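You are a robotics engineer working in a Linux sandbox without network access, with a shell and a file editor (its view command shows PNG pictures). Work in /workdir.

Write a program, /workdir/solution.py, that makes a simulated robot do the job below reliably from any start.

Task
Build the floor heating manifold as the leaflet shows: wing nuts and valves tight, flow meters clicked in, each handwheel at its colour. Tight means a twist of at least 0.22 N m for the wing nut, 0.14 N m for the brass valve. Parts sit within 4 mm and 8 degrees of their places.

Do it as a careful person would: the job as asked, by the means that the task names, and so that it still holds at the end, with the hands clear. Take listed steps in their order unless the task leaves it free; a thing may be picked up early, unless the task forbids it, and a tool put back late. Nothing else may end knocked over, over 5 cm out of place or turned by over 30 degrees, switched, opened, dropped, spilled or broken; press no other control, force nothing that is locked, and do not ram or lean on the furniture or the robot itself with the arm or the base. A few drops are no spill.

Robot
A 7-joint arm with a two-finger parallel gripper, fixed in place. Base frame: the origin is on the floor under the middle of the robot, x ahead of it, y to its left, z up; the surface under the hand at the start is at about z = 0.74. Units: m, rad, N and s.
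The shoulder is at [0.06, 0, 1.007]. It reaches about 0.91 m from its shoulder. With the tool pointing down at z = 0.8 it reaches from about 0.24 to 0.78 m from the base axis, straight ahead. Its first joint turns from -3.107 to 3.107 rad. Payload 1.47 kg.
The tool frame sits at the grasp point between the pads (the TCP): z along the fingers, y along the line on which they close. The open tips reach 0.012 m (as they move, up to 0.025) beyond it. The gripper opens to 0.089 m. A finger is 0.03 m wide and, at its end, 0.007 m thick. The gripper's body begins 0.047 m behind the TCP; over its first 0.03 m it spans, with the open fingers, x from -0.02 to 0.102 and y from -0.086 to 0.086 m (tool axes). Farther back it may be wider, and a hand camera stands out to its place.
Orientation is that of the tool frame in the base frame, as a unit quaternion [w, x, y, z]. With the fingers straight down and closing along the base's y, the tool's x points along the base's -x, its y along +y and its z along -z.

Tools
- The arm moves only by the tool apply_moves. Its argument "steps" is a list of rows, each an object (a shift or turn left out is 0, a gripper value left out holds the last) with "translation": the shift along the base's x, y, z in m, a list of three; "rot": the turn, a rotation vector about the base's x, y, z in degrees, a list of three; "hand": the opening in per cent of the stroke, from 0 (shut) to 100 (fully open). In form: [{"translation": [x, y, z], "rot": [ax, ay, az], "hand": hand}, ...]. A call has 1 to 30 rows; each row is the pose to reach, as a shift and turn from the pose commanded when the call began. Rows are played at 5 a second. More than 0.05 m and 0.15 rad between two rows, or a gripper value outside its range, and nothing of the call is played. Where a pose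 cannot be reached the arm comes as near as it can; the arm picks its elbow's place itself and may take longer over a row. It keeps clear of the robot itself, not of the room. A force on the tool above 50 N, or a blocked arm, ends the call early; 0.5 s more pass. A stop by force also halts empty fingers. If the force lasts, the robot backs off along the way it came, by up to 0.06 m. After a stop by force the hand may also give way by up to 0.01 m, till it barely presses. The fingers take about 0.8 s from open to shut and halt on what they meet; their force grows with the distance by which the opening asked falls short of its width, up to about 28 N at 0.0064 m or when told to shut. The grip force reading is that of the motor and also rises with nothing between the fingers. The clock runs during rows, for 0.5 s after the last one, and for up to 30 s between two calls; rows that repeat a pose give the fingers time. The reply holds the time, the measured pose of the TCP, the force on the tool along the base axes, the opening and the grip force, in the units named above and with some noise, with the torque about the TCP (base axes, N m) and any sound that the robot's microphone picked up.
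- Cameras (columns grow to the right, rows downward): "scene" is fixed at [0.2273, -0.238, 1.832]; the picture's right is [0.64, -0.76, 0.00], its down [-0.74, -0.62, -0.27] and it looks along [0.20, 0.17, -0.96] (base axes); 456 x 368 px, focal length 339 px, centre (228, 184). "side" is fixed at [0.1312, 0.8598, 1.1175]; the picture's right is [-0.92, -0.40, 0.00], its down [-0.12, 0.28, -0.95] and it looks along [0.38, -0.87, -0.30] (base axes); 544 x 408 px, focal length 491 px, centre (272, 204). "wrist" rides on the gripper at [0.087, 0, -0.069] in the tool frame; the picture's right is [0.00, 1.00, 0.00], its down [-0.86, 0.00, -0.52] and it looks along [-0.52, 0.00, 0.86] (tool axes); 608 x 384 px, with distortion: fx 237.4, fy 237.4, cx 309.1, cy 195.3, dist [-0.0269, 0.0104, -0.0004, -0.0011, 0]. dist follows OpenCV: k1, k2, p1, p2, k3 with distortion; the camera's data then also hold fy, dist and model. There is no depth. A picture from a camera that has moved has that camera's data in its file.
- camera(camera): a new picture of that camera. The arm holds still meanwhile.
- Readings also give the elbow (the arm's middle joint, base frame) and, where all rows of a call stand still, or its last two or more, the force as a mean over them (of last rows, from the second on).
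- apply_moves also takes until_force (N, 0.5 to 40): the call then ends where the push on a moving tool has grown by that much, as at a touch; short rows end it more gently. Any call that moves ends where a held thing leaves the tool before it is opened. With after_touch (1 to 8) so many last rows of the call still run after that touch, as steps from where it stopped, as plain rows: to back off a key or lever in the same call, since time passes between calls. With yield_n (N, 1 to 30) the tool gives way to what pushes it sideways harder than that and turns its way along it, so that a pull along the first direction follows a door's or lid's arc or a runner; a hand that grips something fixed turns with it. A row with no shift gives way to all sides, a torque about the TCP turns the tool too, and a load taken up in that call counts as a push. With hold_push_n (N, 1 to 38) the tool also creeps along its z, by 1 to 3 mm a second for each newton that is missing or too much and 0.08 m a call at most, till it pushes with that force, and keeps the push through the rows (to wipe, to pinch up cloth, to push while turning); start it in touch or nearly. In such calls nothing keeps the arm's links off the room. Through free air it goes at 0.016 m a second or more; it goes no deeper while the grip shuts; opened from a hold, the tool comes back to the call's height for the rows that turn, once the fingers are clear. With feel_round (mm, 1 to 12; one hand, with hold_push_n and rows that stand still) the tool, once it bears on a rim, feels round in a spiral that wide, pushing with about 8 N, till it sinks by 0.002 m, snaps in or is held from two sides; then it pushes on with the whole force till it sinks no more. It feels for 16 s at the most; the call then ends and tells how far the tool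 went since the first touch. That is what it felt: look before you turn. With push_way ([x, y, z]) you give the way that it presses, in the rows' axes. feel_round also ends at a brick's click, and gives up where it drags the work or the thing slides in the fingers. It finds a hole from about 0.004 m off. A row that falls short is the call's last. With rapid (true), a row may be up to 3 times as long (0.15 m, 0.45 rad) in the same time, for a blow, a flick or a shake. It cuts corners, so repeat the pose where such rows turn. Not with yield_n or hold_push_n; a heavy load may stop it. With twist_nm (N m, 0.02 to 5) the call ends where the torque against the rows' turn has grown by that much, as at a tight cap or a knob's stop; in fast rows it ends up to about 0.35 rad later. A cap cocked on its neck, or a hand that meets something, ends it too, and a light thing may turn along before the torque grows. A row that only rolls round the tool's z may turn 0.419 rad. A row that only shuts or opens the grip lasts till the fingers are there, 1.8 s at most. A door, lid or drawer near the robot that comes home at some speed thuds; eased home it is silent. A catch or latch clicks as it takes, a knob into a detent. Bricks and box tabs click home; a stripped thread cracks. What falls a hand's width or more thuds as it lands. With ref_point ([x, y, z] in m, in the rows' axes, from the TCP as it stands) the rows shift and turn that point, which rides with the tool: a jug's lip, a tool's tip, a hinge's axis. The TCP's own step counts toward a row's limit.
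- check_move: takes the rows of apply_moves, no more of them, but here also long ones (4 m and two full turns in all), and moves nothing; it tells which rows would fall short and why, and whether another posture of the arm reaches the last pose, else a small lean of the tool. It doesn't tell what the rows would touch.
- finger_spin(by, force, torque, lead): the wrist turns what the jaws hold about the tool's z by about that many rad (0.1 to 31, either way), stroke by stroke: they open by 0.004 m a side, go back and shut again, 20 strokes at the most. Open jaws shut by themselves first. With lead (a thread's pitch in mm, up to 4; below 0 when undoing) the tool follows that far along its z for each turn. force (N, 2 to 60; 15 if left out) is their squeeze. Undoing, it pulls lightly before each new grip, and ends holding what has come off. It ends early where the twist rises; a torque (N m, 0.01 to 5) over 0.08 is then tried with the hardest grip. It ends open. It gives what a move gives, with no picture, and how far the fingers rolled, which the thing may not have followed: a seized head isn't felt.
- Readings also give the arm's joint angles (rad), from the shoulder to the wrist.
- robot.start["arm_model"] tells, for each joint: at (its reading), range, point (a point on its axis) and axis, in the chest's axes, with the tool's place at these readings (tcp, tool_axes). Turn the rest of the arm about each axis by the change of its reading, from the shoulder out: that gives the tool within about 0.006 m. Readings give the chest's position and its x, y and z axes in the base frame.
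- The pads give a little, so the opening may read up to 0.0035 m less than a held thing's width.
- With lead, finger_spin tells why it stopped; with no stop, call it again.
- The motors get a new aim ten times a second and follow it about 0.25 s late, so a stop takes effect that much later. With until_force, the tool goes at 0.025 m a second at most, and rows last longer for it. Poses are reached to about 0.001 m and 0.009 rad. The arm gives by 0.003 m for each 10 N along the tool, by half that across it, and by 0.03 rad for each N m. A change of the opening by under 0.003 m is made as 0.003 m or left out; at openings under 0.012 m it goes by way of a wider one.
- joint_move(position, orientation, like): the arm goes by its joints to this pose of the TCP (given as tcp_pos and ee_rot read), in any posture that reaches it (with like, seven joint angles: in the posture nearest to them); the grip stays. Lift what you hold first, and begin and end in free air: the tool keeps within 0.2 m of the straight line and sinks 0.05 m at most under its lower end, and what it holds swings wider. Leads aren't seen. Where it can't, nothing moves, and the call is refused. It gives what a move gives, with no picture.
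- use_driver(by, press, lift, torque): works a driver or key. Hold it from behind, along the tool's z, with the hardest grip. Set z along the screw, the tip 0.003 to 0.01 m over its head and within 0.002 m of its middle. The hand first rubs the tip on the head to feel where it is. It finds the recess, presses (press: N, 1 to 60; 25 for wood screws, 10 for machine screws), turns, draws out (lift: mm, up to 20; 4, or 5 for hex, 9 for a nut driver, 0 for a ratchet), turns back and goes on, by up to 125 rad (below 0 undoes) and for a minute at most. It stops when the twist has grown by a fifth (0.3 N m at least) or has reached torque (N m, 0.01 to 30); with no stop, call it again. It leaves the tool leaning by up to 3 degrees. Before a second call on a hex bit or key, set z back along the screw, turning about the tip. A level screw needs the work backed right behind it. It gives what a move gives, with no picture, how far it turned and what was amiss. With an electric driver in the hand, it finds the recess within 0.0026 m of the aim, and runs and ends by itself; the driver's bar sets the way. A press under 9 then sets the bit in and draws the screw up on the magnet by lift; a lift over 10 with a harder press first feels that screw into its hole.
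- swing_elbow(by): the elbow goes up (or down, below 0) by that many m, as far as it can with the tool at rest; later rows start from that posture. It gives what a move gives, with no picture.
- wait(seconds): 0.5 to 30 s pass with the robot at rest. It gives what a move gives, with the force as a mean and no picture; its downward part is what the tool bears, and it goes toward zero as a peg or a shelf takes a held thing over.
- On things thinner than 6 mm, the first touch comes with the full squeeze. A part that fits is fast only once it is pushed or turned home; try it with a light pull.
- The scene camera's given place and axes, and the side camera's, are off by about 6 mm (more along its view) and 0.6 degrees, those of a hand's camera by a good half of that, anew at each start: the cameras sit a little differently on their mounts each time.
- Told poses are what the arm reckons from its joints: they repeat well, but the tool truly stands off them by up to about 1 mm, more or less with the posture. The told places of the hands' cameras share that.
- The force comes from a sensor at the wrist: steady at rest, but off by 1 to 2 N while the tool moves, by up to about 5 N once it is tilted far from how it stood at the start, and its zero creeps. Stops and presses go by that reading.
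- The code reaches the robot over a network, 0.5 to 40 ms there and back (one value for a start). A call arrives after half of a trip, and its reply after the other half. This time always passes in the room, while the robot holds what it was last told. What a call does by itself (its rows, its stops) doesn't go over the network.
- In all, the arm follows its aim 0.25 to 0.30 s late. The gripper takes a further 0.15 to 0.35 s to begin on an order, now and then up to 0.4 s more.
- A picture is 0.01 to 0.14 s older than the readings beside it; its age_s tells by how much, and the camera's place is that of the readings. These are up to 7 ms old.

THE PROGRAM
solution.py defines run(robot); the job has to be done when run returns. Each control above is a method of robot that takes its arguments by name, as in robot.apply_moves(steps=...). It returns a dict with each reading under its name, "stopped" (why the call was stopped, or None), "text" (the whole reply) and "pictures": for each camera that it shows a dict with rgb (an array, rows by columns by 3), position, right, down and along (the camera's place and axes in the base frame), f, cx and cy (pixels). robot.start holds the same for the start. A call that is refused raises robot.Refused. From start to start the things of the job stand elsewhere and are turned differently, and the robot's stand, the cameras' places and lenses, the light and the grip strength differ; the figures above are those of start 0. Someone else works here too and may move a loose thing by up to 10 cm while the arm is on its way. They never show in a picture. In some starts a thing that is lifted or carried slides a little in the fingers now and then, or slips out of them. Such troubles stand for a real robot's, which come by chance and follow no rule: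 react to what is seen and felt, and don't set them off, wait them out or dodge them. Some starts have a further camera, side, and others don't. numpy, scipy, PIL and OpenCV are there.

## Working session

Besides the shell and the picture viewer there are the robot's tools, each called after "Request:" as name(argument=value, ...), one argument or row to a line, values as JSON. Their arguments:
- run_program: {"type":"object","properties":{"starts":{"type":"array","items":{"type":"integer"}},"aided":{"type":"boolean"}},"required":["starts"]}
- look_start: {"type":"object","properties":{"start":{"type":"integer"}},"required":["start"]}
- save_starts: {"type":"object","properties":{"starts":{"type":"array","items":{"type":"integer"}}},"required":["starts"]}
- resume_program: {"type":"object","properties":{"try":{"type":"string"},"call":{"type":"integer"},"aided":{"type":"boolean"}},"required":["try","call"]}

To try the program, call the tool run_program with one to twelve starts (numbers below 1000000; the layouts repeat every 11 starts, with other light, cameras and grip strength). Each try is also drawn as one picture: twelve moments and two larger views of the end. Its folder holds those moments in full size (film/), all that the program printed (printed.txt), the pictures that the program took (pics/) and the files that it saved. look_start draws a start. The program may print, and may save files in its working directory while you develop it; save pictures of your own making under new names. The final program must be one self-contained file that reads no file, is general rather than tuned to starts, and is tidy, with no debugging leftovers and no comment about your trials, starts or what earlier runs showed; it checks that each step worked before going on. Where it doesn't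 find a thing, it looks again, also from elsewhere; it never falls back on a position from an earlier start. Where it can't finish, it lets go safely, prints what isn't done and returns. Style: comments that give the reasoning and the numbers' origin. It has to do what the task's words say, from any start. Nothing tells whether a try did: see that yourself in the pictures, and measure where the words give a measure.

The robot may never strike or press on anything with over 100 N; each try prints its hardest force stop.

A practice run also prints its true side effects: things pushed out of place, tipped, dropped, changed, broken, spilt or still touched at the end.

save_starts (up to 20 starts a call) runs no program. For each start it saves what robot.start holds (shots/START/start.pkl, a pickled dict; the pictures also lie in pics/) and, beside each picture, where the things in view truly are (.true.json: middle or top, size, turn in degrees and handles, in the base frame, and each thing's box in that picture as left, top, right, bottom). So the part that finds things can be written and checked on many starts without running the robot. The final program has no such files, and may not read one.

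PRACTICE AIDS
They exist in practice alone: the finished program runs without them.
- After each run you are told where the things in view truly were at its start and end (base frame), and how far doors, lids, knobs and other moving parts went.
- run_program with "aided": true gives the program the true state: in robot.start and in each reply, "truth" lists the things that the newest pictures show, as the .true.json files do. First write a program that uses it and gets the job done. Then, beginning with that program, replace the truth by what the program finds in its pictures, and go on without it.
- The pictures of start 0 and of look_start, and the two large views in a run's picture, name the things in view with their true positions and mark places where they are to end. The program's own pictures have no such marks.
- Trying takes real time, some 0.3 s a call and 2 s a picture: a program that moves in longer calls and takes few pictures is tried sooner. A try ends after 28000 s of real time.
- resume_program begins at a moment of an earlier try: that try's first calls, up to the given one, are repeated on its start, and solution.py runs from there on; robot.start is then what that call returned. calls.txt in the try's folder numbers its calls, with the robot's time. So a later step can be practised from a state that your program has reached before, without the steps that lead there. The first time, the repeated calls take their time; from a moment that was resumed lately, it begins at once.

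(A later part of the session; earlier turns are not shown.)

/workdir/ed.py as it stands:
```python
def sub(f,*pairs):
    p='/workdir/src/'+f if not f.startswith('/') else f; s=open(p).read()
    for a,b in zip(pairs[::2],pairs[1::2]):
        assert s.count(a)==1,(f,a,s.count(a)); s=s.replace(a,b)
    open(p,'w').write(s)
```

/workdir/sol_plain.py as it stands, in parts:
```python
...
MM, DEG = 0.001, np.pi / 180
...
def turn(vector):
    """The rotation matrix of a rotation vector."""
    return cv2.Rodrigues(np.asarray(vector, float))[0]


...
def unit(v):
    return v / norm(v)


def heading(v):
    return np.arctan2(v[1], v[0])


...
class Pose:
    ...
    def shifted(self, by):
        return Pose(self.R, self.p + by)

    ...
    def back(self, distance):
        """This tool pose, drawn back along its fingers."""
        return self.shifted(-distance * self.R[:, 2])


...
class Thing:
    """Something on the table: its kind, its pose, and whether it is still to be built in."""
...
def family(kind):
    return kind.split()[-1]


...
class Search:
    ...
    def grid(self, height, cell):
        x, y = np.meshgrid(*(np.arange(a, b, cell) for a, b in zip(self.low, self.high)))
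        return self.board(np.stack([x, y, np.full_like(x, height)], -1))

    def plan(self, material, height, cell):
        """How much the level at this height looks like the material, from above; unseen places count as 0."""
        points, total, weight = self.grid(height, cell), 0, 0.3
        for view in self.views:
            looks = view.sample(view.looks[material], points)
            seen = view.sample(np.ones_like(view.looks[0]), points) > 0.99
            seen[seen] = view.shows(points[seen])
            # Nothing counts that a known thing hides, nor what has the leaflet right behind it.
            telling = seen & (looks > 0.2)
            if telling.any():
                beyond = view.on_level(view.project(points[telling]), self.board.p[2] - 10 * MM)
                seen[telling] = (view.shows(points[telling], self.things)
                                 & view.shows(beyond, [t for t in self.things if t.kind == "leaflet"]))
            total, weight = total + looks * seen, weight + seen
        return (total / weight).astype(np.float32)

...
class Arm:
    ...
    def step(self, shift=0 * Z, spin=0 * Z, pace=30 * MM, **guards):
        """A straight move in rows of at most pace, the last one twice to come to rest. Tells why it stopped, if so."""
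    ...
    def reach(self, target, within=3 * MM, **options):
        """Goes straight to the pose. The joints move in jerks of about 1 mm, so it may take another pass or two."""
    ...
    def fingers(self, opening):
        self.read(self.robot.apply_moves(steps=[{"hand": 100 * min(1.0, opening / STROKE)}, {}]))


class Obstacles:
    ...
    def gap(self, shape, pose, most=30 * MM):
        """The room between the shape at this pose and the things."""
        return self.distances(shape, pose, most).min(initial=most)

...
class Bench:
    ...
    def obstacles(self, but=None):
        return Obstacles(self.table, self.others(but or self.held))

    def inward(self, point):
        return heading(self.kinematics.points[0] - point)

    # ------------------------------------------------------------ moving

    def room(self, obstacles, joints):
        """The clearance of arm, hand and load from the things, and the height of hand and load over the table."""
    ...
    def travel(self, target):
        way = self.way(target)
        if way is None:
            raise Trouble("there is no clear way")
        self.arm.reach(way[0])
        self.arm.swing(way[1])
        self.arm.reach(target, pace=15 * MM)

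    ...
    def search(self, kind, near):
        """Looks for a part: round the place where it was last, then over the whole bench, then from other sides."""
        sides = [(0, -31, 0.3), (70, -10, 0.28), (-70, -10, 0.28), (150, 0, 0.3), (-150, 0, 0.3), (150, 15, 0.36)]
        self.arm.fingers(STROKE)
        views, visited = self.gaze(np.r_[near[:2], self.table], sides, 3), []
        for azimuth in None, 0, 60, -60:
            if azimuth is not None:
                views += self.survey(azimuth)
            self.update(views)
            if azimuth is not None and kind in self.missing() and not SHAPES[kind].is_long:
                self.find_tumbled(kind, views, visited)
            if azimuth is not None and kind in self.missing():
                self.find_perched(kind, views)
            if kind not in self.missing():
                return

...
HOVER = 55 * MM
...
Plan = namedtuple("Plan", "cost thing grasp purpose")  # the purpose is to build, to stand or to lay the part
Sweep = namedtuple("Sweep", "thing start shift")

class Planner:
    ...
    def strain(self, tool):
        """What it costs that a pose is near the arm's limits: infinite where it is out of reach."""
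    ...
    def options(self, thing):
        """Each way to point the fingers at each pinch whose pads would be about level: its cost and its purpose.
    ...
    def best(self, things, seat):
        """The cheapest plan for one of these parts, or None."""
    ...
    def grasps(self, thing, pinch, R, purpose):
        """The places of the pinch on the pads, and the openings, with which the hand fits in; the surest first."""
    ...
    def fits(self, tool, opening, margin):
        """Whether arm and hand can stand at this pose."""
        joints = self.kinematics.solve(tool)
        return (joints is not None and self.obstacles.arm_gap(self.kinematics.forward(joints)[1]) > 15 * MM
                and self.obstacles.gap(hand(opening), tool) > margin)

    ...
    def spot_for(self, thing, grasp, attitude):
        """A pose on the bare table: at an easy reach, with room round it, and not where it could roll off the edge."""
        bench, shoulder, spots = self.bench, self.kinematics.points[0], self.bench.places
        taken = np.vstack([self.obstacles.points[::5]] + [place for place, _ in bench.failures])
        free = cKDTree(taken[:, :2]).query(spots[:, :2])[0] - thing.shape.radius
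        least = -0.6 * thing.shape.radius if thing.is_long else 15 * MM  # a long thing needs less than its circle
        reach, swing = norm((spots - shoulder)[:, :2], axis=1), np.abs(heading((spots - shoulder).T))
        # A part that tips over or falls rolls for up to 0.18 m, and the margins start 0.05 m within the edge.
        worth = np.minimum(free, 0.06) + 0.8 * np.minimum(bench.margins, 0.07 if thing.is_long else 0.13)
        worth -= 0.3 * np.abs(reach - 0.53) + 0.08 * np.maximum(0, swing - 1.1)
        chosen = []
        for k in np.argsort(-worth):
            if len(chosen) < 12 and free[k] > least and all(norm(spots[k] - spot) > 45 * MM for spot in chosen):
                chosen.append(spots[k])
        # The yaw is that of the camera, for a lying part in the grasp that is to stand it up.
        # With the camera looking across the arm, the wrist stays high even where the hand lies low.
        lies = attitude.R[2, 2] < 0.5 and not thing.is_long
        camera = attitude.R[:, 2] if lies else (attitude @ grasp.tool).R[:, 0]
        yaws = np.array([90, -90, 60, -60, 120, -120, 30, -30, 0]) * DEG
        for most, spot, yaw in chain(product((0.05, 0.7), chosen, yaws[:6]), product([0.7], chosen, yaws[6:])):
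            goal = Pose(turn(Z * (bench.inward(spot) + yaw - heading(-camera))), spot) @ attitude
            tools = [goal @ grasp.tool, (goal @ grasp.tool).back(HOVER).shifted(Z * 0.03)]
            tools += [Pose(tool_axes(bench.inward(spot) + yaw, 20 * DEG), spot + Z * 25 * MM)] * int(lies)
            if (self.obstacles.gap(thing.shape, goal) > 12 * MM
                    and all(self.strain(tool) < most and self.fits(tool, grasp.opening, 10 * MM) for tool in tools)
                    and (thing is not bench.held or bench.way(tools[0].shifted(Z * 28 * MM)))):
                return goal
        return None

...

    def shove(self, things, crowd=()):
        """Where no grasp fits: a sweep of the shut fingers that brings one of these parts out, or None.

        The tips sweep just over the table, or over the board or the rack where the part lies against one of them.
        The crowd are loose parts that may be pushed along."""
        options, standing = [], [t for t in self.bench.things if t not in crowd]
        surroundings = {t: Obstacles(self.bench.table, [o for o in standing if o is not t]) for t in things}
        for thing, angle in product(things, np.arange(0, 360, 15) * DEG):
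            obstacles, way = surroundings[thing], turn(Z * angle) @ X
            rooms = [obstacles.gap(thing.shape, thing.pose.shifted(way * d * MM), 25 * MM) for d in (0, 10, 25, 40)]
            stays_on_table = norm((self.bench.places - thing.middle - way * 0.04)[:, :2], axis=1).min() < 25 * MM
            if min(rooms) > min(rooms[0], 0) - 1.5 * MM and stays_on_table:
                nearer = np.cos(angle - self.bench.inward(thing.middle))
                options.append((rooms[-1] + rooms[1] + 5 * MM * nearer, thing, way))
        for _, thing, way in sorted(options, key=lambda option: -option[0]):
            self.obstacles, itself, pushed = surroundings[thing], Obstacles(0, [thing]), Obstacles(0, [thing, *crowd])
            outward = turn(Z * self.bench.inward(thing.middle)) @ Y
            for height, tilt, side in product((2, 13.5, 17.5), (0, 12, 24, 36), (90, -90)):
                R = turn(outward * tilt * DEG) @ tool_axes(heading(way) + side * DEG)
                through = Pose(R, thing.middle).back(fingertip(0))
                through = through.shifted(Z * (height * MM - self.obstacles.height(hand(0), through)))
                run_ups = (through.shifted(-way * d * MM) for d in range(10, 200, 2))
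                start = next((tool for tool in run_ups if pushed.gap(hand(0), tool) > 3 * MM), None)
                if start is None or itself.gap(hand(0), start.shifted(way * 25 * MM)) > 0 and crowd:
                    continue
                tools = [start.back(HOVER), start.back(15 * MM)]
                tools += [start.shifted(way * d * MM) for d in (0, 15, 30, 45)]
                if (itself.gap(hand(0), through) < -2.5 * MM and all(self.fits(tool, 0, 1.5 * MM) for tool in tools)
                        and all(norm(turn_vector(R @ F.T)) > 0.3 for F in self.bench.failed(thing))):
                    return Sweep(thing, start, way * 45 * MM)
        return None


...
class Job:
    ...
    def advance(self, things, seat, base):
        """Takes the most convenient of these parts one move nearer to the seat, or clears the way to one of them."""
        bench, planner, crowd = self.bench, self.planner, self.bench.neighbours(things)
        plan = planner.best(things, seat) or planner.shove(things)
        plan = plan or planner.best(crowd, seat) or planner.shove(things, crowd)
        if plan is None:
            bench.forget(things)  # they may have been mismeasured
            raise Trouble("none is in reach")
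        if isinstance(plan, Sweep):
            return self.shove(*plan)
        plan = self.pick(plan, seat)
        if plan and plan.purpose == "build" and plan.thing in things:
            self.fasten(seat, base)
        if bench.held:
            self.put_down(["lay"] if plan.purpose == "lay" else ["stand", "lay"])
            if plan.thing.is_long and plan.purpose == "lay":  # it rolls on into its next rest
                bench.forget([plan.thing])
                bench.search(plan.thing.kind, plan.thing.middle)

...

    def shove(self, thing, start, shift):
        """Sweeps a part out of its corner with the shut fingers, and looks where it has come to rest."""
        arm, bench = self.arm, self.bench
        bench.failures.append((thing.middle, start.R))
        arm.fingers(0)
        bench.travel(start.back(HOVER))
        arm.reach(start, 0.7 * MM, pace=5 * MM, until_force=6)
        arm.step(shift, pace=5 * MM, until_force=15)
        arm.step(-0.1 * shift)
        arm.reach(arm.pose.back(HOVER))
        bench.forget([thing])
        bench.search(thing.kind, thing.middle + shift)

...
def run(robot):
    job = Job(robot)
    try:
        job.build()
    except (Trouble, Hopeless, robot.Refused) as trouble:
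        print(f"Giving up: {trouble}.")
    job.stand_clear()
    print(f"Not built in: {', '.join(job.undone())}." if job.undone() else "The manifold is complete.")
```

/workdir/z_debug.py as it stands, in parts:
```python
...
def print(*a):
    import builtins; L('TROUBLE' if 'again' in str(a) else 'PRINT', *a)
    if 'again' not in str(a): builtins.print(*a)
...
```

Request:
run_program(
  starts=[173,174,175,176,177,178,179,180,181,182,183],
)

```text
start 173: the program ran to its end; ended at 1782 s after 1083 calls; force stops 0; side effects: none; picture: runs/033_start173/film.png
truly, at the start (base frame, m): blue return bar middle [0.167, 0.536, 0.762], turned 56.0 degrees; red supply bar middle [0.125, 0.723, 0.762], turned 54.0 degrees; clamp strap middle [0.182, 0.328, 0.747], turned -110.0 degrees; clamp strap middle [0.302, 0.2, 0.747], turned -121.0 degrees; yellow handwheel middle [0.607, 0.09, 0.751], turned 66.0 degrees; green handwheel middle [0.445, 0.169, 0.751], turned -51.0 degrees; orange handwheel middle [0.611, -0.011, 0.751], turned -11.0 degrees; purple handwheel middle [0.51, 0.083, 0.751], turned 18.0 degrees; wing nut middle [0.402, 0.134, 0.748], turned 109.0 degrees; wing nut middle [0.44, 0.041, 0.748], turned -90.0 degrees; brass valve middle [0.492, 0.223, 0.751], turned 144.0 degrees; flow meter middle [0.61, 0.312, 0.758], turned 35.0 degrees; brass valve middle [0.543, 0.165, 0.751], turned 23.0 degrees; flow meter middle [0.61, 0.252, 0.777], turned -45.0 degrees; brass valve middle [0.606, 0.172, 0.768], turned -45.0 degrees; flow meter middle [0.693, 0.286, 0.752], turned -96.0 degrees
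truly, at the end (base frame, m): blue return bar middle [0.297, 0.366, 0.794], turned -45.0 degrees; red supply bar middle [0.37, 0.439, 0.794], turned -45.0 degrees; clamp strap middle [0.432, 0.311, 0.807], turned 136.0 degrees; clamp strap middle [0.255, 0.489, 0.807], turned -44.0 degrees; yellow handwheel middle [0.253, 0.416, 0.847], turned 123.0 degrees; green handwheel middle [0.288, 0.382, 0.847], turned -11.0 degrees; orange handwheel middle [0.324, 0.346, 0.847], turned 52.0 degrees; purple handwheel middle [0.359, 0.311, 0.847], turned 54.0 degrees; wing nut middle [0.255, 0.488, 0.825], turned -57.0 degrees; wing nut middle [0.431, 0.311, 0.825], turned -65.0 degrees; brass valve middle [0.359, 0.311, 0.829], turned 128.0 degrees; flow meter middle [0.433, 0.384, 0.839], turned -61.0 degrees; brass valve middle [0.288, 0.381, 0.829], turned -5.0 degrees; flow meter middle [0.326, 0.49, 0.839], turned 3.0 degrees; brass valve middle [0.253, 0.417, 0.829], turned 15.0 degrees; flow meter middle [0.397, 0.419, 0.839], turned -75.0 degrees
blue bar: stopped in row 5: the held thing left the tool; the commanded pose is now the measured one; looking again
blue bar: it has slipped out; looking again
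meter: the held thing left the tool; the commanded pose is now the measured one; looking again
meter: it is not in the fingers as it should be; looking again
valve: stopped in row 5: the held thing left the tool; the commanded pose is now the measured one; looking again
valve: it is not in the fingers as it should be; looking again
valve: it is not in the fingers as it should be; looking again
The manifold is complete.

start 174: the program ran to its end; ended at 1711 s after 1102 calls; force stops 2, the hardest at 56 N; side effects: none; picture: runs/033_start174/film.png
truly, at the start (base frame, m): blue return bar middle [0.097, 0.666, 0.762], turned 41.0 degrees; red supply bar middle [0.058, 0.809, 0.762], turned -119.0 degrees; clamp strap middle [0.124, 0.441, 0.747], turned 52.0 degrees; clamp strap middle [0.268, 0.3, 0.747], turned 37.0 degrees; yellow handwheel middle [0.48, 0.179, 0.751], turned -67.0 degrees; green handwheel middle [0.403, 0.322, 0.751], turned -157.0 degrees; orange handwheel middle [0.575, 0.162, 0.751], turned 102.0 degrees; purple handwheel middle [0.385, 0.258, 0.751], turned -54.0 degrees; wing nut middle [0.348, 0.204, 0.748], turned -11.0 degrees; wing nut middle [0.403, 0.175, 0.748], turned -151.0 degrees; brass valve middle [0.467, 0.31, 0.751], turned -31.0 degrees; flow meter middle [0.496, 0.551, 0.752], turned 175.0 degrees; brass valve middle [0.532, 0.316, 0.768], turned -45.0 degrees; flow meter middle [0.632, 0.421, 0.752], turned -150.0 degrees; brass valve middle [0.513, 0.264, 0.751], turned 45.0 degrees; flow meter middle [0.613, 0.32, 0.777], turned -45.0 degrees
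truly, at the end (base frame, m): blue return bar middle [0.262, 0.471, 0.794], turned -45.0 degrees; red supply bar middle [0.336, 0.544, 0.794], turned -45.0 degrees; clamp strap middle [0.219, 0.595, 0.807], turned -45.0 degrees; clamp strap middle [0.397, 0.417, 0.807], turned -45.0 degrees; yellow handwheel middle [0.219, 0.522, 0.847], turned -17.0 degrees; green handwheel middle [0.254, 0.486, 0.847], turned -44.0 degrees; orange handwheel middle [0.289, 0.451, 0.847], turned 159.0 degrees; purple handwheel middle [0.325, 0.416, 0.847], turned -31.0 degrees; wing nut middle [0.219, 0.594, 0.825], turned -66.0 degrees; wing nut middle [0.396, 0.417, 0.825], turned -66.0 degrees; brass valve middle [0.289, 0.451, 0.829], turned -93.0 degrees; flow meter middle [0.399, 0.489, 0.839], turned -44.0 degrees; brass valve middle [0.218, 0.522, 0.829], turned 62.0 degrees; flow meter middle [0.363, 0.524, 0.839], turned -35.0 degrees; brass valve middle [0.324, 0.416, 0.829], turned -4.0 degrees; flow meter middle [0.293, 0.595, 0.839], turned -78.0 degrees
meter: stopped in row 4: the held thing left the tool; the commanded pose is now the measured one; looking again
valve: it is not in the fingers as it should be; looking again
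valve: it is not in the fingers as it should be; looking again
The manifold is complete.

start 175: the program ran to its end; ended at 1708 s after 1093 calls; force stops 0; side effects: none; picture: runs/033_start175/film.png
truly, at the start (base frame, m): blue return bar middle [0.17, 0.548, 0.762], turned -143.0 degrees; red supply bar middle [0.061, 0.702, 0.762], turned 22.0 degrees; clamp strap middle [0.169, 0.343, 0.747], turned -153.0 degrees; clamp strap middle [0.303, 0.174, 0.747], turned 15.0 degrees; yellow handwheel middle [0.498, 0.046, 0.751], turned -119.0 degrees; green handwheel middle [0.434, 0.221, 0.751], turned -141.0 degrees; orange handwheel middle [0.591, -0.045, 0.751], turned -119.0 degrees; purple handwheel middle [0.516, 0.158, 0.751], turned -35.0 degrees; wing nut middle [0.474, 0.109, 0.748], turned -38.0 degrees; wing nut middle [0.406, 0.081, 0.748], turned -27.0 degrees; brass valve middle [0.525, 0.245, 0.768], turned -43.0 degrees; flow meter middle [0.561, 0.403, 0.752], turned -88.0 degrees; brass valve middle [0.564, 0.208, 0.768], turned -43.0 degrees; flow meter middle [0.655, 0.265, 0.752], turned 7.0 degrees; brass valve middle [0.603, 0.171, 0.768], turned -43.0 degrees; flow meter middle [0.762, 0.253, 0.752], turned 109.0 degrees
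truly, at the end (base frame, m): blue return bar middle [0.298, 0.364, 0.794], turned -45.0 degrees; red supply bar middle [0.371, 0.438, 0.794], turned -45.0 degrees; clamp strap middle [0.256, 0.488, 0.807], turned 135.0 degrees; clamp strap middle [0.432, 0.311, 0.807], turned -45.0 degrees; yellow handwheel middle [0.254, 0.416, 0.847], turned -55.0 degrees; green handwheel middle [0.289, 0.38, 0.847], turned 54.0 degrees; orange handwheel middle [0.325, 0.345, 0.847], turned -66.0 degrees; purple handwheel middle [0.36, 0.309, 0.847], turned -11.0 degrees; wing nut middle [0.431, 0.311, 0.825], turned -81.0 degrees; wing nut middle [0.255, 0.488, 0.825], turned -48.0 degrees; brass valve middle [0.254, 0.415, 0.829], turned 115.0 degrees; flow meter middle [0.327, 0.489, 0.839], turned -45.0 degrees; brass valve middle [0.325, 0.344, 0.829], turned 47.0 degrees; flow meter middle [0.362, 0.454, 0.839], turned -75.0 degrees; brass valve middle [0.289, 0.38, 0.829], turned 114.0 degrees; flow meter middle [0.433, 0.383, 0.839], turned -87.0 degrees
valve: it is not in the fingers as it should be; looking again
valve: it is not in the fingers as it should be; looking again
valve: it is not where it was; looking again
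valve: it is not in the fingers as it should be; looking again
The manifold is complete.

start 176: the program ran to its end; ended at 1707 s after 1089 calls; force stops 0; side effects: none; picture: runs/033_start176/film.png
truly, at the start (base frame, m): blue return bar middle [0.506, 0.29, 0.762], turned 3.0 degrees; red supply bar middle [0.475, 0.394, 0.762], turned -7.0 degrees; clamp strap middle [0.284, 0.1, 0.747], turned -15.0 degrees; clamp strap middle [0.265, -0.299, 0.747], turned -165.0 degrees; yellow handwheel middle [0.432, -0.374, 0.751], turned -159.0 degrees; green handwheel middle [0.344, -0.171, 0.751], turned -70.0 degrees; orange handwheel middle [0.364, -0.453, 0.751], turned -133.0 degrees; purple handwheel middle [0.418, -0.239, 0.751], turned 17.0 degrees; wing nut middle [0.331, -0.078, 0.748], turned -165.0 degrees; wing nut middle [0.347, -0.299, 0.748], turned -7.0 degrees; brass valve middle [0.462, -0.194, 0.751], turned 147.0 degrees; flow meter middle [0.641, -0.147, 0.752], turned -41.0 degrees; brass valve middle [0.5, -0.257, 0.768], turned -90.0 degrees; flow meter middle [0.56, -0.257, 0.777], turned -90.0 degrees; brass valve middle [0.5, -0.311, 0.768], turned -90.0 degrees; flow meter middle [0.74, -0.225, 0.752], turned -7.0 degrees
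truly, at the end (base frame, m): blue return bar middle [0.418, 0.049, 0.794], turned -90.0 degrees; red supply bar middle [0.522, 0.049, 0.794], turned -90.0 degrees; clamp strap middle [0.476, -0.085, 0.807], turned -90.0 degrees; clamp strap middle [0.475, 0.164, 0.807], turned -90.0 degrees; yellow handwheel middle [0.424, 0.116, 0.847], turned -85.0 degrees; green handwheel middle [0.424, 0.065, 0.847], turned -32.0 degrees; orange handwheel middle [0.424, 0.016, 0.847], turned -74.0 degrees; purple handwheel middle [0.424, -0.035, 0.847], turned 38.0 degrees; wing nut middle [0.475, -0.085, 0.825], turned 83.0 degrees; wing nut middle [0.475, 0.165, 0.825], turned 69.0 degrees; brass valve middle [0.423, -0.034, 0.829], turned 110.0 degrees; flow meter middle [0.528, 0.016, 0.839], turned 100.0 degrees; brass valve middle [0.423, 0.116, 0.829], turned 63.0 degrees; flow meter middle [0.527, 0.116, 0.839], turned -38.0 degrees; brass valve middle [0.423, 0.066, 0.829], turned 70.0 degrees; flow meter middle [0.528, -0.034, 0.839], turned 52.0 degrees
valve: stopped in row 5: the held thing left the tool; the commanded pose is now the measured one; looking again
The manifold is complete.

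start 177: the program ran to its end; ended at 1516 s after 943 calls; force stops 1, the hardest at 50 N; side effects: none; picture: runs/033_start177/film.png
truly, at the start (base frame, m): blue return bar middle [0.17, 0.593, 0.762], turned 51.0 degrees; red supply bar middle [0.031, 0.766, 0.762], turned -143.0 degrees; clamp strap middle [0.125, 0.365, 0.747], turned 82.0 degrees; clamp strap middle [0.287, 0.224, 0.747], turned 27.0 degrees; yellow handwheel middle [0.447, 0.09, 0.751], turned 125.0 degrees; green handwheel middle [0.374, 0.234, 0.751], turned -154.0 degrees; orange handwheel middle [0.556, 0.116, 0.751], turned 76.0 degrees; purple handwheel middle [0.409, 0.147, 0.751], turned -20.0 degrees; wing nut middle [0.357, 0.098, 0.748], turned -109.0 degrees; wing nut middle [0.398, 0.056, 0.748], turned 141.0 degrees; brass valve middle [0.42, 0.275, 0.751], turned 103.0 degrees; flow meter middle [0.499, 0.472, 0.752], turned 4.0 degrees; brass valve middle [0.532, 0.245, 0.768], turned -45.0 degrees; flow meter middle [0.663, 0.317, 0.752], turned -12.0 degrees; brass valve middle [0.571, 0.207, 0.768], turned -45.0 degrees; flow meter middle [0.613, 0.25, 0.777], turned -45.0 degrees
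truly, at the end (base frame, m): blue return bar middle [0.262, 0.401, 0.794], turned -45.0 degrees; red supply bar middle [0.336, 0.474, 0.794], turned -45.0 degrees; clamp strap middle [0.397, 0.347, 0.807], turned 135.0 degrees; clamp strap middle [0.22, 0.524, 0.807], turned -45.0 degrees; yellow handwheel middle [0.218, 0.452, 0.847], turned 175.0 degrees; green handwheel middle [0.253, 0.417, 0.847], turned 47.0 degrees; orange handwheel middle [0.288, 0.382, 0.847], turned 130.0 degrees; purple handwheel middle [0.324, 0.346, 0.847], turned 6.0 degrees; wing nut middle [0.396, 0.346, 0.825], turned -34.0 degrees; wing nut middle [0.219, 0.523, 0.825], turned -22.0 degrees; brass valve middle [0.324, 0.346, 0.829], turned 178.0 degrees; flow meter middle [0.328, 0.489, 0.839], turned -45.0 degrees; brass valve middle [0.253, 0.416, 0.829], turned 119.0 degrees; flow meter middle [0.363, 0.454, 0.839], turned -26.0 degrees; brass valve middle [0.218, 0.452, 0.829], turned 124.0 degrees; flow meter middle [0.292, 0.524, 0.839], turned -14.0 degrees
The manifold is complete.

start 178: the program ran to its end; ended at 1708 s after 1077 calls; force stops 0; side effects: none; picture: runs/033_start178/film.png
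truly, at the start (base frame, m): blue return bar middle [0.212, 0.673, 0.762], turned 45.0 degrees; red supply bar middle [0.044, 0.735, 0.762], turned 36.0 degrees; clamp strap middle [0.173, 0.357, 0.747], turned 48.0 degrees; clamp strap middle [0.331, 0.252, 0.747], turned -154.0 degrees; yellow handwheel middle [0.573, 0.092, 0.751], turned -65.0 degrees; green handwheel middle [0.474, 0.232, 0.751], turned -43.0 degrees; orange handwheel middle [0.665, 0.063, 0.751], turned 60.0 degrees; purple handwheel middle [0.46, 0.112, 0.751], turned 22.0 degrees; wing nut middle [0.437, 0.177, 0.748], turned -156.0 degrees; wing nut middle [0.518, 0.057, 0.748], turned 55.0 degrees; brass valve middle [0.471, 0.266, 0.754], turned 93.0 degrees; flow meter middle [0.544, 0.491, 0.752], turned 106.0 degrees; brass valve middle [0.603, 0.245, 0.768], turned -45.0 degrees; flow meter middle [0.658, 0.343, 0.752], turned -46.0 degrees; brass valve middle [0.602, 0.173, 0.751], turned 28.0 degrees; flow meter middle [0.711, 0.272, 0.759], turned 44.0 degrees
truly, at the end (base frame, m): blue return bar middle [0.332, 0.401, 0.794], turned -45.0 degrees; red supply bar middle [0.406, 0.475, 0.794], turned -45.0 degrees; clamp strap middle [0.29, 0.523, 0.807], turned -45.0 degrees; clamp strap middle [0.467, 0.347, 0.807], turned 135.0 degrees; yellow handwheel middle [0.288, 0.453, 0.847], turned -14.0 degrees; green handwheel middle [0.324, 0.417, 0.847], turned -54.0 degrees; orange handwheel middle [0.359, 0.381, 0.847], turned 95.0 degrees; purple handwheel middle [0.395, 0.346, 0.847], turned 59.0 degrees; wing nut middle [0.467, 0.346, 0.825], turned -67.0 degrees; wing nut middle [0.29, 0.523, 0.825], turned -27.0 degrees; brass valve middle [0.394, 0.346, 0.829],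 turned 112.0 degrees; flow meter middle [0.397, 0.49, 0.839], turned -45.0 degrees; brass valve middle [0.288, 0.452, 0.829], turned 46.0 degrees; flow meter middle [0.433, 0.455, 0.839], turned -67.0 degrees; brass valve middle [0.324, 0.417, 0.829], turned -30.0 degrees; flow meter middle [0.362, 0.525, 0.839], turned -57.0 degrees
meter: the arm falls short; looking again
The manifold is complete.

start 179: the program ran to its end; ended at 1718 s after 1010 calls; force stops 1, the hardest at 50 N; side effects: none; picture: runs/033_start179/film.png
truly, at the start (base frame, m): blue return bar middle [0.176, 0.527, 0.762], turned 35.0 degrees; red supply bar middle [0.157, 0.682, 0.762], turned 42.0 degrees; clamp strap middle [0.191, 0.331, 0.747], turned 58.0 degrees; clamp strap middle [0.308, 0.187, 0.747], turned 75.0 degrees; yellow handwheel middle [0.618, 0.046, 0.751], turned -69.0 degrees; green handwheel middle [0.48, 0.132, 0.751], turned -33.0 degrees; orange handwheel middle [0.715, -0.011, 0.751], turned 133.0 degrees; purple handwheel middle [0.529, 0.054, 0.751], turned 16.0 degrees; wing nut middle [0.422, 0.086, 0.748], turned 147.0 degrees; wing nut middle [0.484, -0.003, 0.748], turned -179.0 degrees; brass valve middle [0.545, 0.171, 0.751], turned -142.0 degrees; flow meter middle [0.583, 0.283, 0.752], turned 162.0 degrees; brass valve middle [0.603, 0.175, 0.768], turned -45.0 degrees; flow meter middle [0.742, 0.275, 0.752], turned 150.0 degrees; brass valve middle [0.641, 0.136, 0.768], turned -45.0 degrees; flow meter middle [0.684, 0.179, 0.777], turned -45.0 degrees
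truly, at the end (base frame, m): blue return bar middle [0.332, 0.33, 0.794], turned -45.0 degrees; red supply bar middle [0.406, 0.403, 0.794], turned -45.0 degrees; clamp strap middle [0.467, 0.276, 0.807], turned -45.0 degrees; clamp strap middle [0.291, 0.452, 0.807], turned 135.0 degrees; yellow handwheel middle [0.289, 0.381, 0.847], turned -19.0 degrees; green handwheel middle [0.324, 0.346, 0.847], turned 11.0 degrees; orange handwheel middle [0.36, 0.31, 0.847], turned 179.0 degrees; purple handwheel middle [0.395, 0.275, 0.847], turned 44.0 degrees; wing nut middle [0.29, 0.453, 0.825], turned -45.0 degrees; wing nut middle [0.467, 0.276, 0.825], turned -46.0 degrees; brass valve middle [0.395, 0.275, 0.829], turned -161.0 degrees; flow meter middle [0.468, 0.348, 0.839], turned -49.0 degrees; brass valve middle [0.324, 0.346, 0.829], turned -20.0 degrees; flow meter middle [0.398, 0.419, 0.839], turned -85.0 degrees; brass valve middle [0.359, 0.31, 0.829], turned -4.0 degrees; flow meter middle [0.362, 0.454, 0.839], turned 4.0 degrees
nut: it is not in the fingers as it should be; looking again
The manifold is complete.

start 180: the program ran to its end; ended at 1637 s after 1003 calls; force stops 0; side effects: none; picture: runs/033_start180/film.png
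truly, at the start (base frame, m): blue return bar middle [0.261, 0.505, 0.762], turned 38.0 degrees; red supply bar middle [0.185, 0.618, 0.762], turned -125.0 degrees; clamp strap middle [0.186, 0.295, 0.747], turned 53.0 degrees; clamp strap middle [0.321, 0.159, 0.747], turned -118.0 degrees; yellow handwheel middle [0.55, 0.024, 0.751], turned -50.0 degrees; green handwheel middle [0.493, 0.14, 0.751], turned 89.0 degrees; orange handwheel middle [0.58, -0.072, 0.751], turned 15.0 degrees; purple handwheel middle [0.532, 0.078, 0.751], turned -47.0 degrees; wing nut middle [0.485, 0.036, 0.748], turned 59.0 degrees; wing nut middle [0.529, -0.035, 0.748], turned 76.0 degrees; brass valve middle [0.573, 0.154, 0.751], turned 47.0 degrees; flow meter middle [0.619, 0.361, 0.752], turned 153.0 degrees; brass valve middle [0.636, 0.09, 0.751], turned -154.0 degrees; flow meter middle [0.681, 0.182, 0.777], turned -45.0 degrees; brass valve middle [0.664, 0.048, 0.751], turned 2.0 degrees; flow meter middle [0.719, 0.144, 0.777], turned -45.0 degrees
truly, at the end (base frame, m): blue return bar middle [0.368, 0.295, 0.794], turned -45.0 degrees; red supply bar middle [0.442, 0.368, 0.794], turned -45.0 degrees; clamp strap middle [0.503, 0.241, 0.807], turned -45.0 degrees; clamp strap middle [0.325, 0.418, 0.807], turned -45.0 degrees; yellow handwheel middle [0.324, 0.346, 0.847], turned 13.0 degrees; green handwheel middle [0.359, 0.311, 0.847], turned -92.0 degrees; orange handwheel middle [0.394, 0.275, 0.847], turned 59.0 degrees; purple handwheel middle [0.431, 0.24, 0.847], turned -26.0 degrees; wing nut middle [0.502, 0.24, 0.825], turned 34.0 degrees; wing nut middle [0.325, 0.417, 0.825], turned -76.0 degrees; brass valve middle [0.324, 0.345, 0.829],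 turned -23.0 degrees; flow meter middle [0.469, 0.348, 0.839], turned -75.0 degrees; brass valve middle [0.43, 0.24, 0.829], turned 35.0 degrees; flow meter middle [0.398, 0.418, 0.839], turned -14.0 degrees; brass valve middle [0.395, 0.275, 0.829], turned -25.0 degrees; flow meter middle [0.434, 0.383, 0.839], turned -14.0 degrees
The manifold is complete.

start 181: the program crashed; ended at 106 s after 38 calls; force stops 0; side effects: none; picture: runs/033_start181/film.png
truly, at the start (base frame, m): blue return bar middle [0.285, 0.652, 0.762], turned 44.0 degrees; red supply bar middle [0.275, 0.801, 0.762], turned -126.0 degrees; clamp strap middle [0.221, 0.485, 0.747], turned -42.0 degrees; clamp strap middle [0.436, 0.224, 0.747], turned 39.0 degrees; yellow handwheel middle [0.586, 0.118, 0.751], turned -39.0 degrees; green handwheel middle [0.572, 0.191, 0.751], turned 149.0 degrees; orange handwheel middle [0.66, -0.01, 0.751], turned 15.0 degrees; purple handwheel middle [0.627, 0.16, 0.751], turned -150.0 degrees; wing nut middle [0.538, 0.138, 0.748], turned 34.0 degrees; wing nut middle [0.536, 0.049, 0.748], turned 88.0 degrees; brass valve middle [0.606, 0.237, 0.751], turned 44.0 degrees; flow meter middle [0.667, 0.364, 0.752], turned -175.0 degrees; brass valve middle [0.674, 0.245, 0.768], turned -45.0 degrees; flow meter middle [0.716, 0.288, 0.777], turned -45.0 degrees; brass valve middle [0.698, 0.137, 0.751], turned 51.0 degrees; flow meter middle [0.754, 0.25, 0.777], turned -45.0 degrees
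truly, at the end (base frame, m): blue return bar middle [0.285, 0.652, 0.762], turned 44.0 degrees; red supply bar middle [0.344, 0.885, 0.762], turned -124.0 degrees; clamp strap middle [0.221, 0.485, 0.747], turned -42.0 degrees; clamp strap middle [0.436, 0.224, 0.747], turned 39.0 degrees; yellow handwheel middle [0.586, 0.118, 0.751], turned -39.0 degrees; green handwheel middle [0.572, 0.191, 0.751], turned 149.0 degrees; orange handwheel middle [0.66, -0.01, 0.751], turned 15.0 degrees; purple handwheel middle [0.627, 0.16, 0.751], turned -150.0 degrees; wing nut middle [0.538, 0.138, 0.748], turned 34.0 degrees; wing nut middle [0.536, 0.049, 0.748], turned 88.0 degrees; brass valve middle [0.606, 0.237, 0.751], turned 44.0 degrees; flow meter middle [0.667, 0.364, 0.752], turned -175.0 degrees; brass valve middle [0.674, 0.245, 0.768], turned -45.0 degrees; flow meter middle [0.716, 0.288, 0.777], turned -45.0 degrees; brass valve middle [0.698, 0.137, 0.751], turned 51.0 degrees; flow meter middle [0.754, 0.25, 0.777], turned -45.0 degrees
Traceback (most recent call last):
  File "solution.py", line 1814, in run
    job.build()
    ~~~~~~~~~^^
  File "solution.py", line 1513, in build
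    red, blue = [self.install(kind, bench.board @ Pose(p=Y * y * MM))
                 ~~~~~~~~~~~~^^^^^^^^^^^^^^^^^^^^^^^^^^^^^^^^^^^^^^^^
  File "solution.py", line 1538, in install
    self.advance(things, seat, base)
    ~~~~~~~~~~~~^^^^^^^^^^^^^^^^^^^^
  File "solution.py", line 1557, in advance
    return self.shove(*plan)
           ~~~~~~~~~~^^^^^^^
  File "solution.py", line 1580, in shove
    bench.search(thing.kind, thing.middle + shift)
    ~~~~~~~~~~~~^^^^^^^^^^^^^^^^^^^^^^^^^^^^^^^^^^
  File "solution.py", line 1164, in search
    self.update(views)
    ~~~~~~~~~~~^^^^^^^
  File "solution.py", line 1128, in update
    found = search.find(kind, count, LEAST[family(kind)])
  File "solution.py", line 748, in find
    for pose in self.guesses(kind, rest, period, 3 + 3 * count if period == 360 else 2 + 2 * count):
                ~~~~~~~~~~~~^^^^^^^^^^^^^^^^^^^^^^^^^^^^^^^^^^^^^^^^^^^^^^^^^^^^^^^^^^^^^^^^^^^^^^^
  File "solution.py", line 717, in guesses
    plans = {m: self.plan(m, points[materials == m, 2].mean(), cell) for m in set(materials)}
                ~~~~~~~~~^^^^^^^^^^^^^^^^^^^^^^^^^^^^^^^^^^^^^^^^^^^
  File "solution.py", line 692, in plan
    return (total / weight).astype(np.float32)
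           ^^^^^^^^^^^^^^^^^^^^^^^
AttributeError: 'float' object has no attribute 'astype'

start 182: the program ran to its end; ended at 1581 s after 960 calls; force stops 1, the hardest at 50 N; side effects: none; picture: runs/033_start182/film.png
truly, at the start (base frame, m): blue return bar middle [0.229, 0.619, 0.762], turned 44.0 degrees; red supply bar middle [0.083, 0.652, 0.762], turned 44.0 degrees; clamp strap middle [0.163, 0.371, 0.747], turned -157.0 degrees; clamp strap middle [0.338, 0.21, 0.747], turned -143.0 degrees; yellow handwheel middle [0.516, -0.012, 0.751], turned 92.0 degrees; green handwheel middle [0.438, 0.141, 0.751], turned -75.0 degrees; orange handwheel middle [0.558, 0.068, 0.751], turned -142.0 degrees; purple handwheel middle [0.532, 0.156, 0.751], turned -59.0 degrees; wing nut middle [0.333, 0.108, 0.748], turned -170.0 degrees; wing nut middle [0.464, 0.065, 0.748], turned 91.0 degrees; brass valve middle [0.497, 0.194, 0.751], turned 135.0 degrees; flow meter middle [0.555, 0.417, 0.752], turned -113.0 degrees; brass valve middle [0.603, 0.175, 0.768], turned -45.0 degrees; flow meter middle [0.646, 0.217, 0.777], turned -45.0 degrees; brass valve middle [0.602, 0.106, 0.751], turned 171.0 degrees; flow meter middle [0.646, 0.301, 0.752], turned -124.0 degrees
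truly, at the end (base frame, m): blue return bar middle [0.332, 0.33, 0.794], turned -45.0 degrees; red supply bar middle [0.406, 0.403, 0.794], turned -45.0 degrees; clamp strap middle [0.29, 0.454, 0.807], turned 135.0 degrees; clamp strap middle [0.467, 0.276, 0.807], turned -45.0 degrees; yellow handwheel middle [0.288, 0.381, 0.847], turned 152.0 degrees; green handwheel middle [0.323, 0.345, 0.847], turned 25.0 degrees; orange handwheel middle [0.359, 0.31, 0.847], turned -102.0 degrees; purple handwheel middle [0.394, 0.275, 0.847], turned -41.0 degrees; wing nut middle [0.467, 0.276, 0.825], turned -84.0 degrees; wing nut middle [0.29, 0.453, 0.825], turned -40.0 degrees; brass valve middle [0.323, 0.345, 0.829], turned -5.0 degrees; flow meter middle [0.398, 0.419, 0.839], turned -26.0 degrees; brass valve middle [0.288, 0.381, 0.829], turned 93.0 degrees; flow meter middle [0.362, 0.454, 0.839], turned 3.0 degrees; brass valve middle [0.394, 0.274, 0.829], turned -25.0 degrees; flow meter middle [0.433, 0.383, 0.839], turned -16.0 degrees
valve: it is not where it was; looking again
The manifold is complete.

start 183: the program ran to its end; ended at 2246 s after 1411 calls; force stops 1, the hardest at 50 N; side effects: none; picture: runs/033_start183/film.png
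truly, at the start (base frame, m): blue return bar middle [0.135, 0.572, 0.762], turned 45.0 degrees; red supply bar middle [0.056, 0.636, 0.762], turned -133.0 degrees; clamp strap middle [0.114, 0.342, 0.747], turned -144.0 degrees; clamp strap middle [0.328, 0.218, 0.747], turned -129.0 degrees; yellow handwheel middle [0.511, 0.065, 0.751], turned -164.0 degrees; green handwheel middle [0.441, 0.219, 0.751], turned -6.0 degrees; orange handwheel middle [0.564, -0.038, 0.751], turned -5.0 degrees; purple handwheel middle [0.425, 0.145, 0.751], turned 88.0 degrees; wing nut middle [0.413, 0.061, 0.748], turned -145.0 degrees; wing nut middle [0.517, 0.001, 0.748], turned -130.0 degrees; brass valve middle [0.474, 0.265, 0.752], turned -45.0 degrees; flow meter middle [0.614, 0.36, 0.752], turned -122.0 degrees; brass valve middle [0.568, 0.21, 0.768], turned -45.0 degrees; flow meter middle [0.7, 0.356, 0.752], turned -127.0 degrees; brass valve middle [0.606, 0.172, 0.768], turned -45.0 degrees; flow meter middle [0.693, 0.272, 0.752], turned -63.0 degrees
truly, at the end (base frame, m): blue return bar middle [0.298, 0.365, 0.794], turned -45.0 degrees; red supply bar middle [0.373, 0.437, 0.794], turned -45.0 degrees; clamp strap middle [0.255, 0.488, 0.807], turned 135.0 degrees; clamp strap middle [0.432, 0.311, 0.807], turned -45.0 degrees; yellow handwheel middle [0.254, 0.416, 0.847], turned -18.0 degrees; green handwheel middle [0.29, 0.38, 0.847], turned 88.0 degrees; orange handwheel middle [0.325, 0.345, 0.847], turned 45.0 degrees; purple handwheel middle [0.36, 0.309, 0.847], turned 116.0 degrees; wing nut middle [0.255, 0.488, 0.825], turned -54.0 degrees; wing nut middle [0.431, 0.311, 0.825], turned -125.0 degrees; brass valve middle [0.324, 0.345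, 0.829], turned -101.0 degrees; flow meter middle [0.399, 0.417, 0.839], turned -36.0 degrees; brass valve middle [0.254, 0.416, 0.829], turned 175.0 degrees; flow meter middle [0.364, 0.453, 0.839], turned -35.0 degrees; brass valve middle [0.36, 0.309, 0.829], turned 145.0 degrees; flow meter middle [0.435, 0.382, 0.839], turned -26.0 degrees
valve: stopped in row 6: the held thing left the tool; the commanded pose is now the measured one; looking again
valve: stopped in row 5: the held thing left the tool; the commanded pose is now the measured one; looking again
valve: stopped in row 5: the held thing left the tool; the commanded pose is now the measured one; looking again
purple wheel: it is not in the fingers as it should be; looking again
The manifold is complete.
```

```bash
cd /workdir; ls runs/033_start181 runs/033_start181/pics | head -50 | tr '\n' ' '; tail -16 runs/033_start181/calls.txt | cut -c1-260
```

```text
runs/033_start181: calls.txt film film.png pics printed.txt solution.py  runs/033_start181/pics: 000_scene.json 000_scene.png 000_side.json 000_side.png 000_wrist.json 000_wrist.png 002_wrist.json 002_wrist.png 004_wrist.json 004_wrist.png 007_wrist.json 007_wrist.png 009_wrist.json 009_wrist.png 011_wrist.json 011_wrist.png 014_wrist.json 014_wrist.png 016_wrist.json 016_wrist.png 019_wrist.json 019_wrist.png 021_wrist.json 021_wrist.png 023_wrist.json 023_wrist.png 026_wrist.json 026_wrist.png 028_wrist.json 028_wrist.png 033_wrist.json 033_wrist.png 23 28.5 s joint_move
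24 28.5 s camera
25 60.3 s apply_moves
26 62.1 s joint_move
27 63.3 s apply_moves
28 63.4 s camera
29 89.1 s apply_moves
30 90.2 s apply_moves
31 93.1 s joint_move
32 94.5 s apply_moves
33 97.7 s apply_moves
34 98.7 s apply_moves
35 101.3 s apply_moves
36 102.3 s apply_moves
37 103.5 s apply_moves
38 105.5 s apply_moves
```

View /workdir/runs/033_start181/film.png

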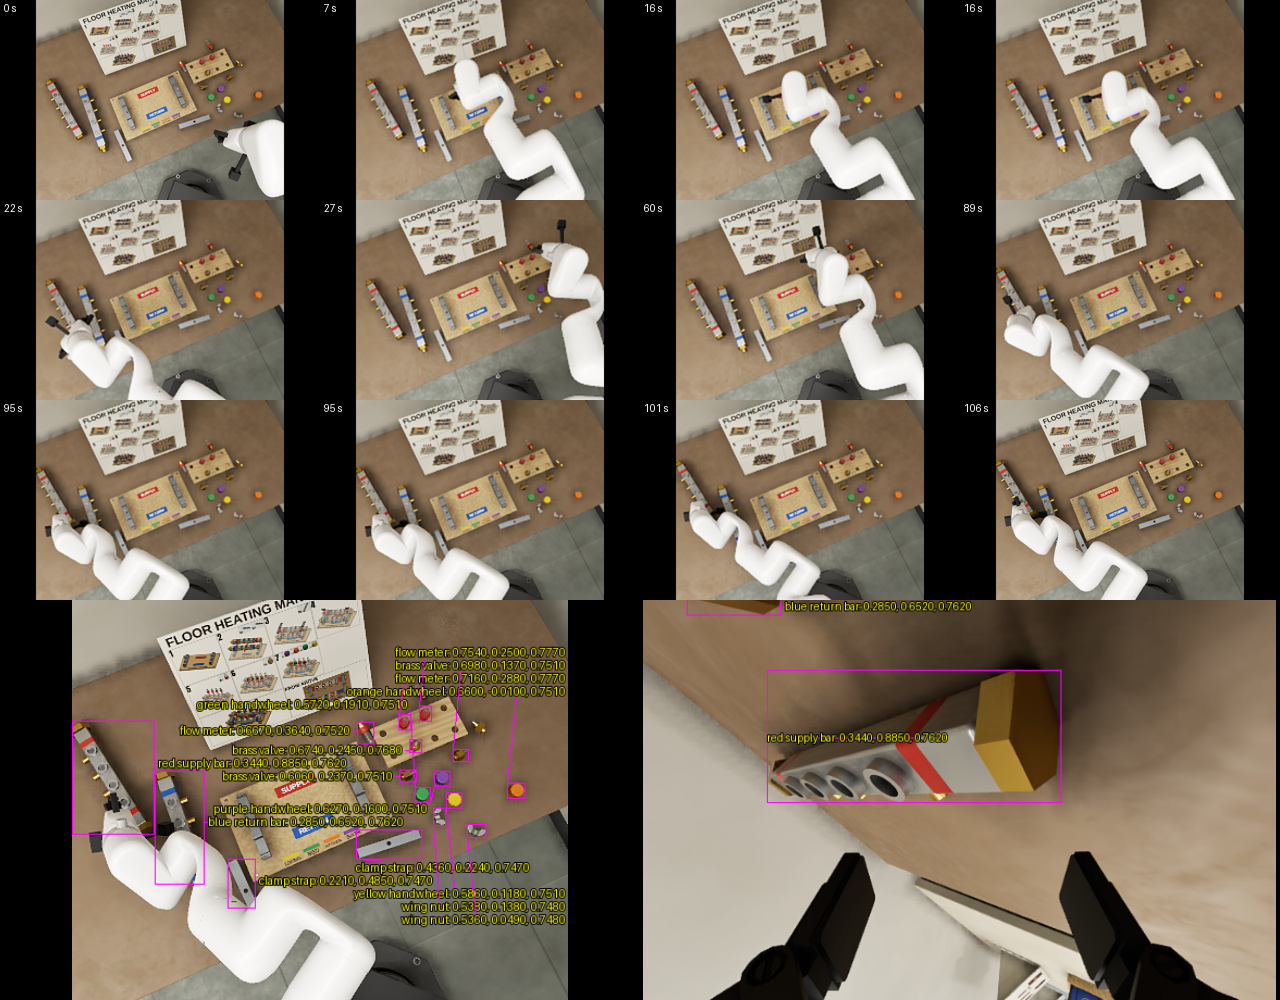

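```bash
cd /workdir && cat > /tmp/e1.py <<'E'
import sys; sys.path.insert(0,'/workdir')
from ed import sub
sub('e_find.py','''        points, total, weight = self.grid(height, cell), 0, 0.3
''','''        points = self.grid(height, cell)
        total, weight = np.zeros(points.shape[:2]), 0.3
''')
sub('g_bench.py','''        sides = [(0, -31, 0.3), (70, -10, 0.28), (-70, -10, 0.28), (150, 0, 0.3), (-150, 0, 0.3), (150, 15, 0.36)]
''','''        sides = [(0, -31, 0.3), (70, -10, 0.28), (-70, -10, 0.28), (150, 0, 0.3), (-150, 0, 0.3), (150, 15, 0.36),
                 (-150, 15, 0.36), (160, 25, 0.4)]
''','''    def inward(self, point):
        return heading(self.kinematics.points[0] - point)
''','''    def inward(self, point):
        return heading(self.kinematics.points[0] - point)

    def range_of(self, points):
        return norm((points - self.kinematics.points[0])[..., :2], axis=-1)
''')
sub('h_plan.py','Sweep = namedtuple("Sweep", "thing start shift")','Sweep = namedtuple("Sweep", "thing start shift opening")  # an opening of 0 pushes the part, any other grips it',
'return Sweep(thing, start, way * 45 * MM)','return Sweep(thing, start, way * 45 * MM, 0)',
'reach, swing = norm((spots - shoulder)[:, :2], axis=1), np.abs','reach, swing = bench.range_of(spots), np.abs',
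'''            if min(rooms) > min(rooms[0], 0) - 1.5 * MM and stays_on_table:
''','''            # Beyond 0.8 m from the shoulder only a steeply tilted hand gets down to the table.
            stays_in_reach = self.bench.range_of(thing.middle + way * 0.04) < max(0.8, self.bench.range_of(thing.middle))
            if min(rooms) > min(rooms[0], 0) - 1.5 * MM and stays_on_table and stays_in_reach:
''',
'''    def shove(self, things, crowd=()):
''','''    def pull(self, things):
        """A bar whose middle is too far off is gripped near its end and drawn in over the table; or None.

        Its ports are 50 mm apart, so the pinches of its middle fit 100 mm farther on as well."""
        for bar in (t for t in things if family(t.kind) == "bar" and self.bench.range_of(t.middle) > 0.7):
            self.obstacles, inward = self.bench.obstacles(bar), turn(Z * self.bench.inward(bar.middle)) @ X
            along = np.sign(bar.length @ inward) * bar.length * [1, 1, 0]
            end = Thing(bar.kind, bar.pose.shifted(along * 100 * MM))
            shifts = [way * d * MM for d in (90, 60, 30) for way in (along, unit(along + inward), inward)]
            shifts = [s for s in shifts if all(self.obstacles.gap(bar.shape, bar.pose.shifted(k * s)) > 0
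                                               for k in (0.25, 0.5, 0.75, 1))]
            for *_, pinch, R in sorted(self.options(end), key=lambda option: option[0]):
                for (_, grasp, _), shift in product(islice(self.grasps(end, pinch, R, "build"), 1), shifts):
                    tool = end.pose @ grasp.tool
                    tools = tool, tool.back(HOVER), tool.shifted(shift / 2), tool.shifted(shift)
                    if all(self.strain(t) < 1 and self.fits(t, grasp.opening, MM) for t in tools):
                        return Sweep(bar, tool, shift, grasp.opening)
        return None

    def shove(self, things, crowd=()):
''')
sub('i_job.py','plan = planner.best(things, seat) or planner.shove(things)','plan = planner.best(things, seat) or planner.pull(things) or planner.shove(things)',
'''    def shove(self, thing, start, shift):
        """Sweeps a part out of its corner with the shut fingers, and looks where it has come to rest."""
        arm, bench = self.arm, self.bench
        bench.failures.append((thing.middle, start.R))
        arm.fingers(0)
        bench.travel(start.back(HOVER))
        arm.reach(start, 0.7 * MM, pace=5 * MM, until_force=6)
        arm.step(shift, pace=5 * MM, until_force=15)
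        arm.step(-0.1 * shift)
''','''    def sweep(self, thing, start, shift, opening):
        """Slides a part over the table, and looks where it has come to rest."""
        arm, bench = self.arm, self.bench
        bench.failures.append((thing.middle, start.R))
        arm.fingers(opening)
        bench.travel(start.back(HOVER))
        arm.reach(start, 0.7 * MM, pace=5 * MM, until_force=6)
        if opening:
            arm.fingers(0)
        arm.step(shift, pace=5 * MM, until_force=15)
        if opening:
            arm.fingers(opening)
        else:
            arm.step(-0.1 * shift)
''','return self.shove(*plan)','return self.sweep(*plan)',
'''    except (Trouble, Hopeless, robot.Refused) as trouble:
        print(f"Giving up: {trouble}.")''','''    except Exception as trouble:  # whatever it is, the hand must not be left holding or touching anything
        print(f"Giving up: {trouble}.")''')
E
python3 /tmp/e1.py; ./mk.sh z_debug.py; awk 'length>120' sol_plain.py; grep -n 'def length' -A6 sol_plain.py; sed -n '/^def fit/,/^def scan/p' sol_plain.py | head -50
```

```text
            stays_in_reach = self.bench.range_of(thing.middle + way * 0.04) < max(0.8, self.bench.range_of(thing.middle))
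450:    def length(self):
451-        """The direction in which it is longest."""
452-        return self.pose.R[:, np.argmax(np.ptp(self.shape.corners, axis=0))]
453-
454-    @property
455-    def is_long(self):
456-        return self.shape.is_long
def fit(thing, views, others, freedom, rounds=5, tries=60):
    """Moves the thing to where the views show it best, and returns its score and how many views' worth was seen.

    Each row of freedom is a turn about the thing's middle and a shift, by about as much as it may be off.
    The search draws moves at random and narrows in on the best of them."""
    sightings = [s for s in (Sighting(view, thing, others) for view in views) if s.share > 0.15]
    if not sightings:
        return 0.0, 0.0
    middle, random = thing.middle, np.random.default_rng(0)
    weights = np.array([1 / norm(s.view.camera.p - middle) for s in sightings])
    weights /= weights @ [max(s.share, 0.6) for s in sightings]

    def scores(steps):
        moves = steps @ freedom
        turns = Rotation.from_rotvec(moves[:, :3]).as_matrix()
        shifts = middle - turns @ middle + moves[:, 3:]
        return weights @ [s.scores(turns, shifts) for s in sightings] - 0.004 * (steps ** 2).sum(1)

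    mean, spread = np.zeros(len(freedom)), np.ones(len(freedom))
    for _ in range(rounds):
        steps = np.vstack([mean, mean + spread * random.standard_normal((tries, len(mean)))])
        best = steps[np.argsort(-scores(steps))[:max(4, tries // 10)]]
        rank = 1 / np.arange(1, len(best) + 1)
        mean = np.average(best, 0, rank)
        spread = 0.7 * np.sqrt(np.average((best - mean) ** 2, 0, rank)) + 0.3 * spread
    move = mean @ freedom
    thing.pose = thing.pose.turned(move[:3], middle).shifted(move[3:])
    return scores(mean[None])[0], sum(s.share for s in sightings)


def scan(thing, views, others, way, reach):
```

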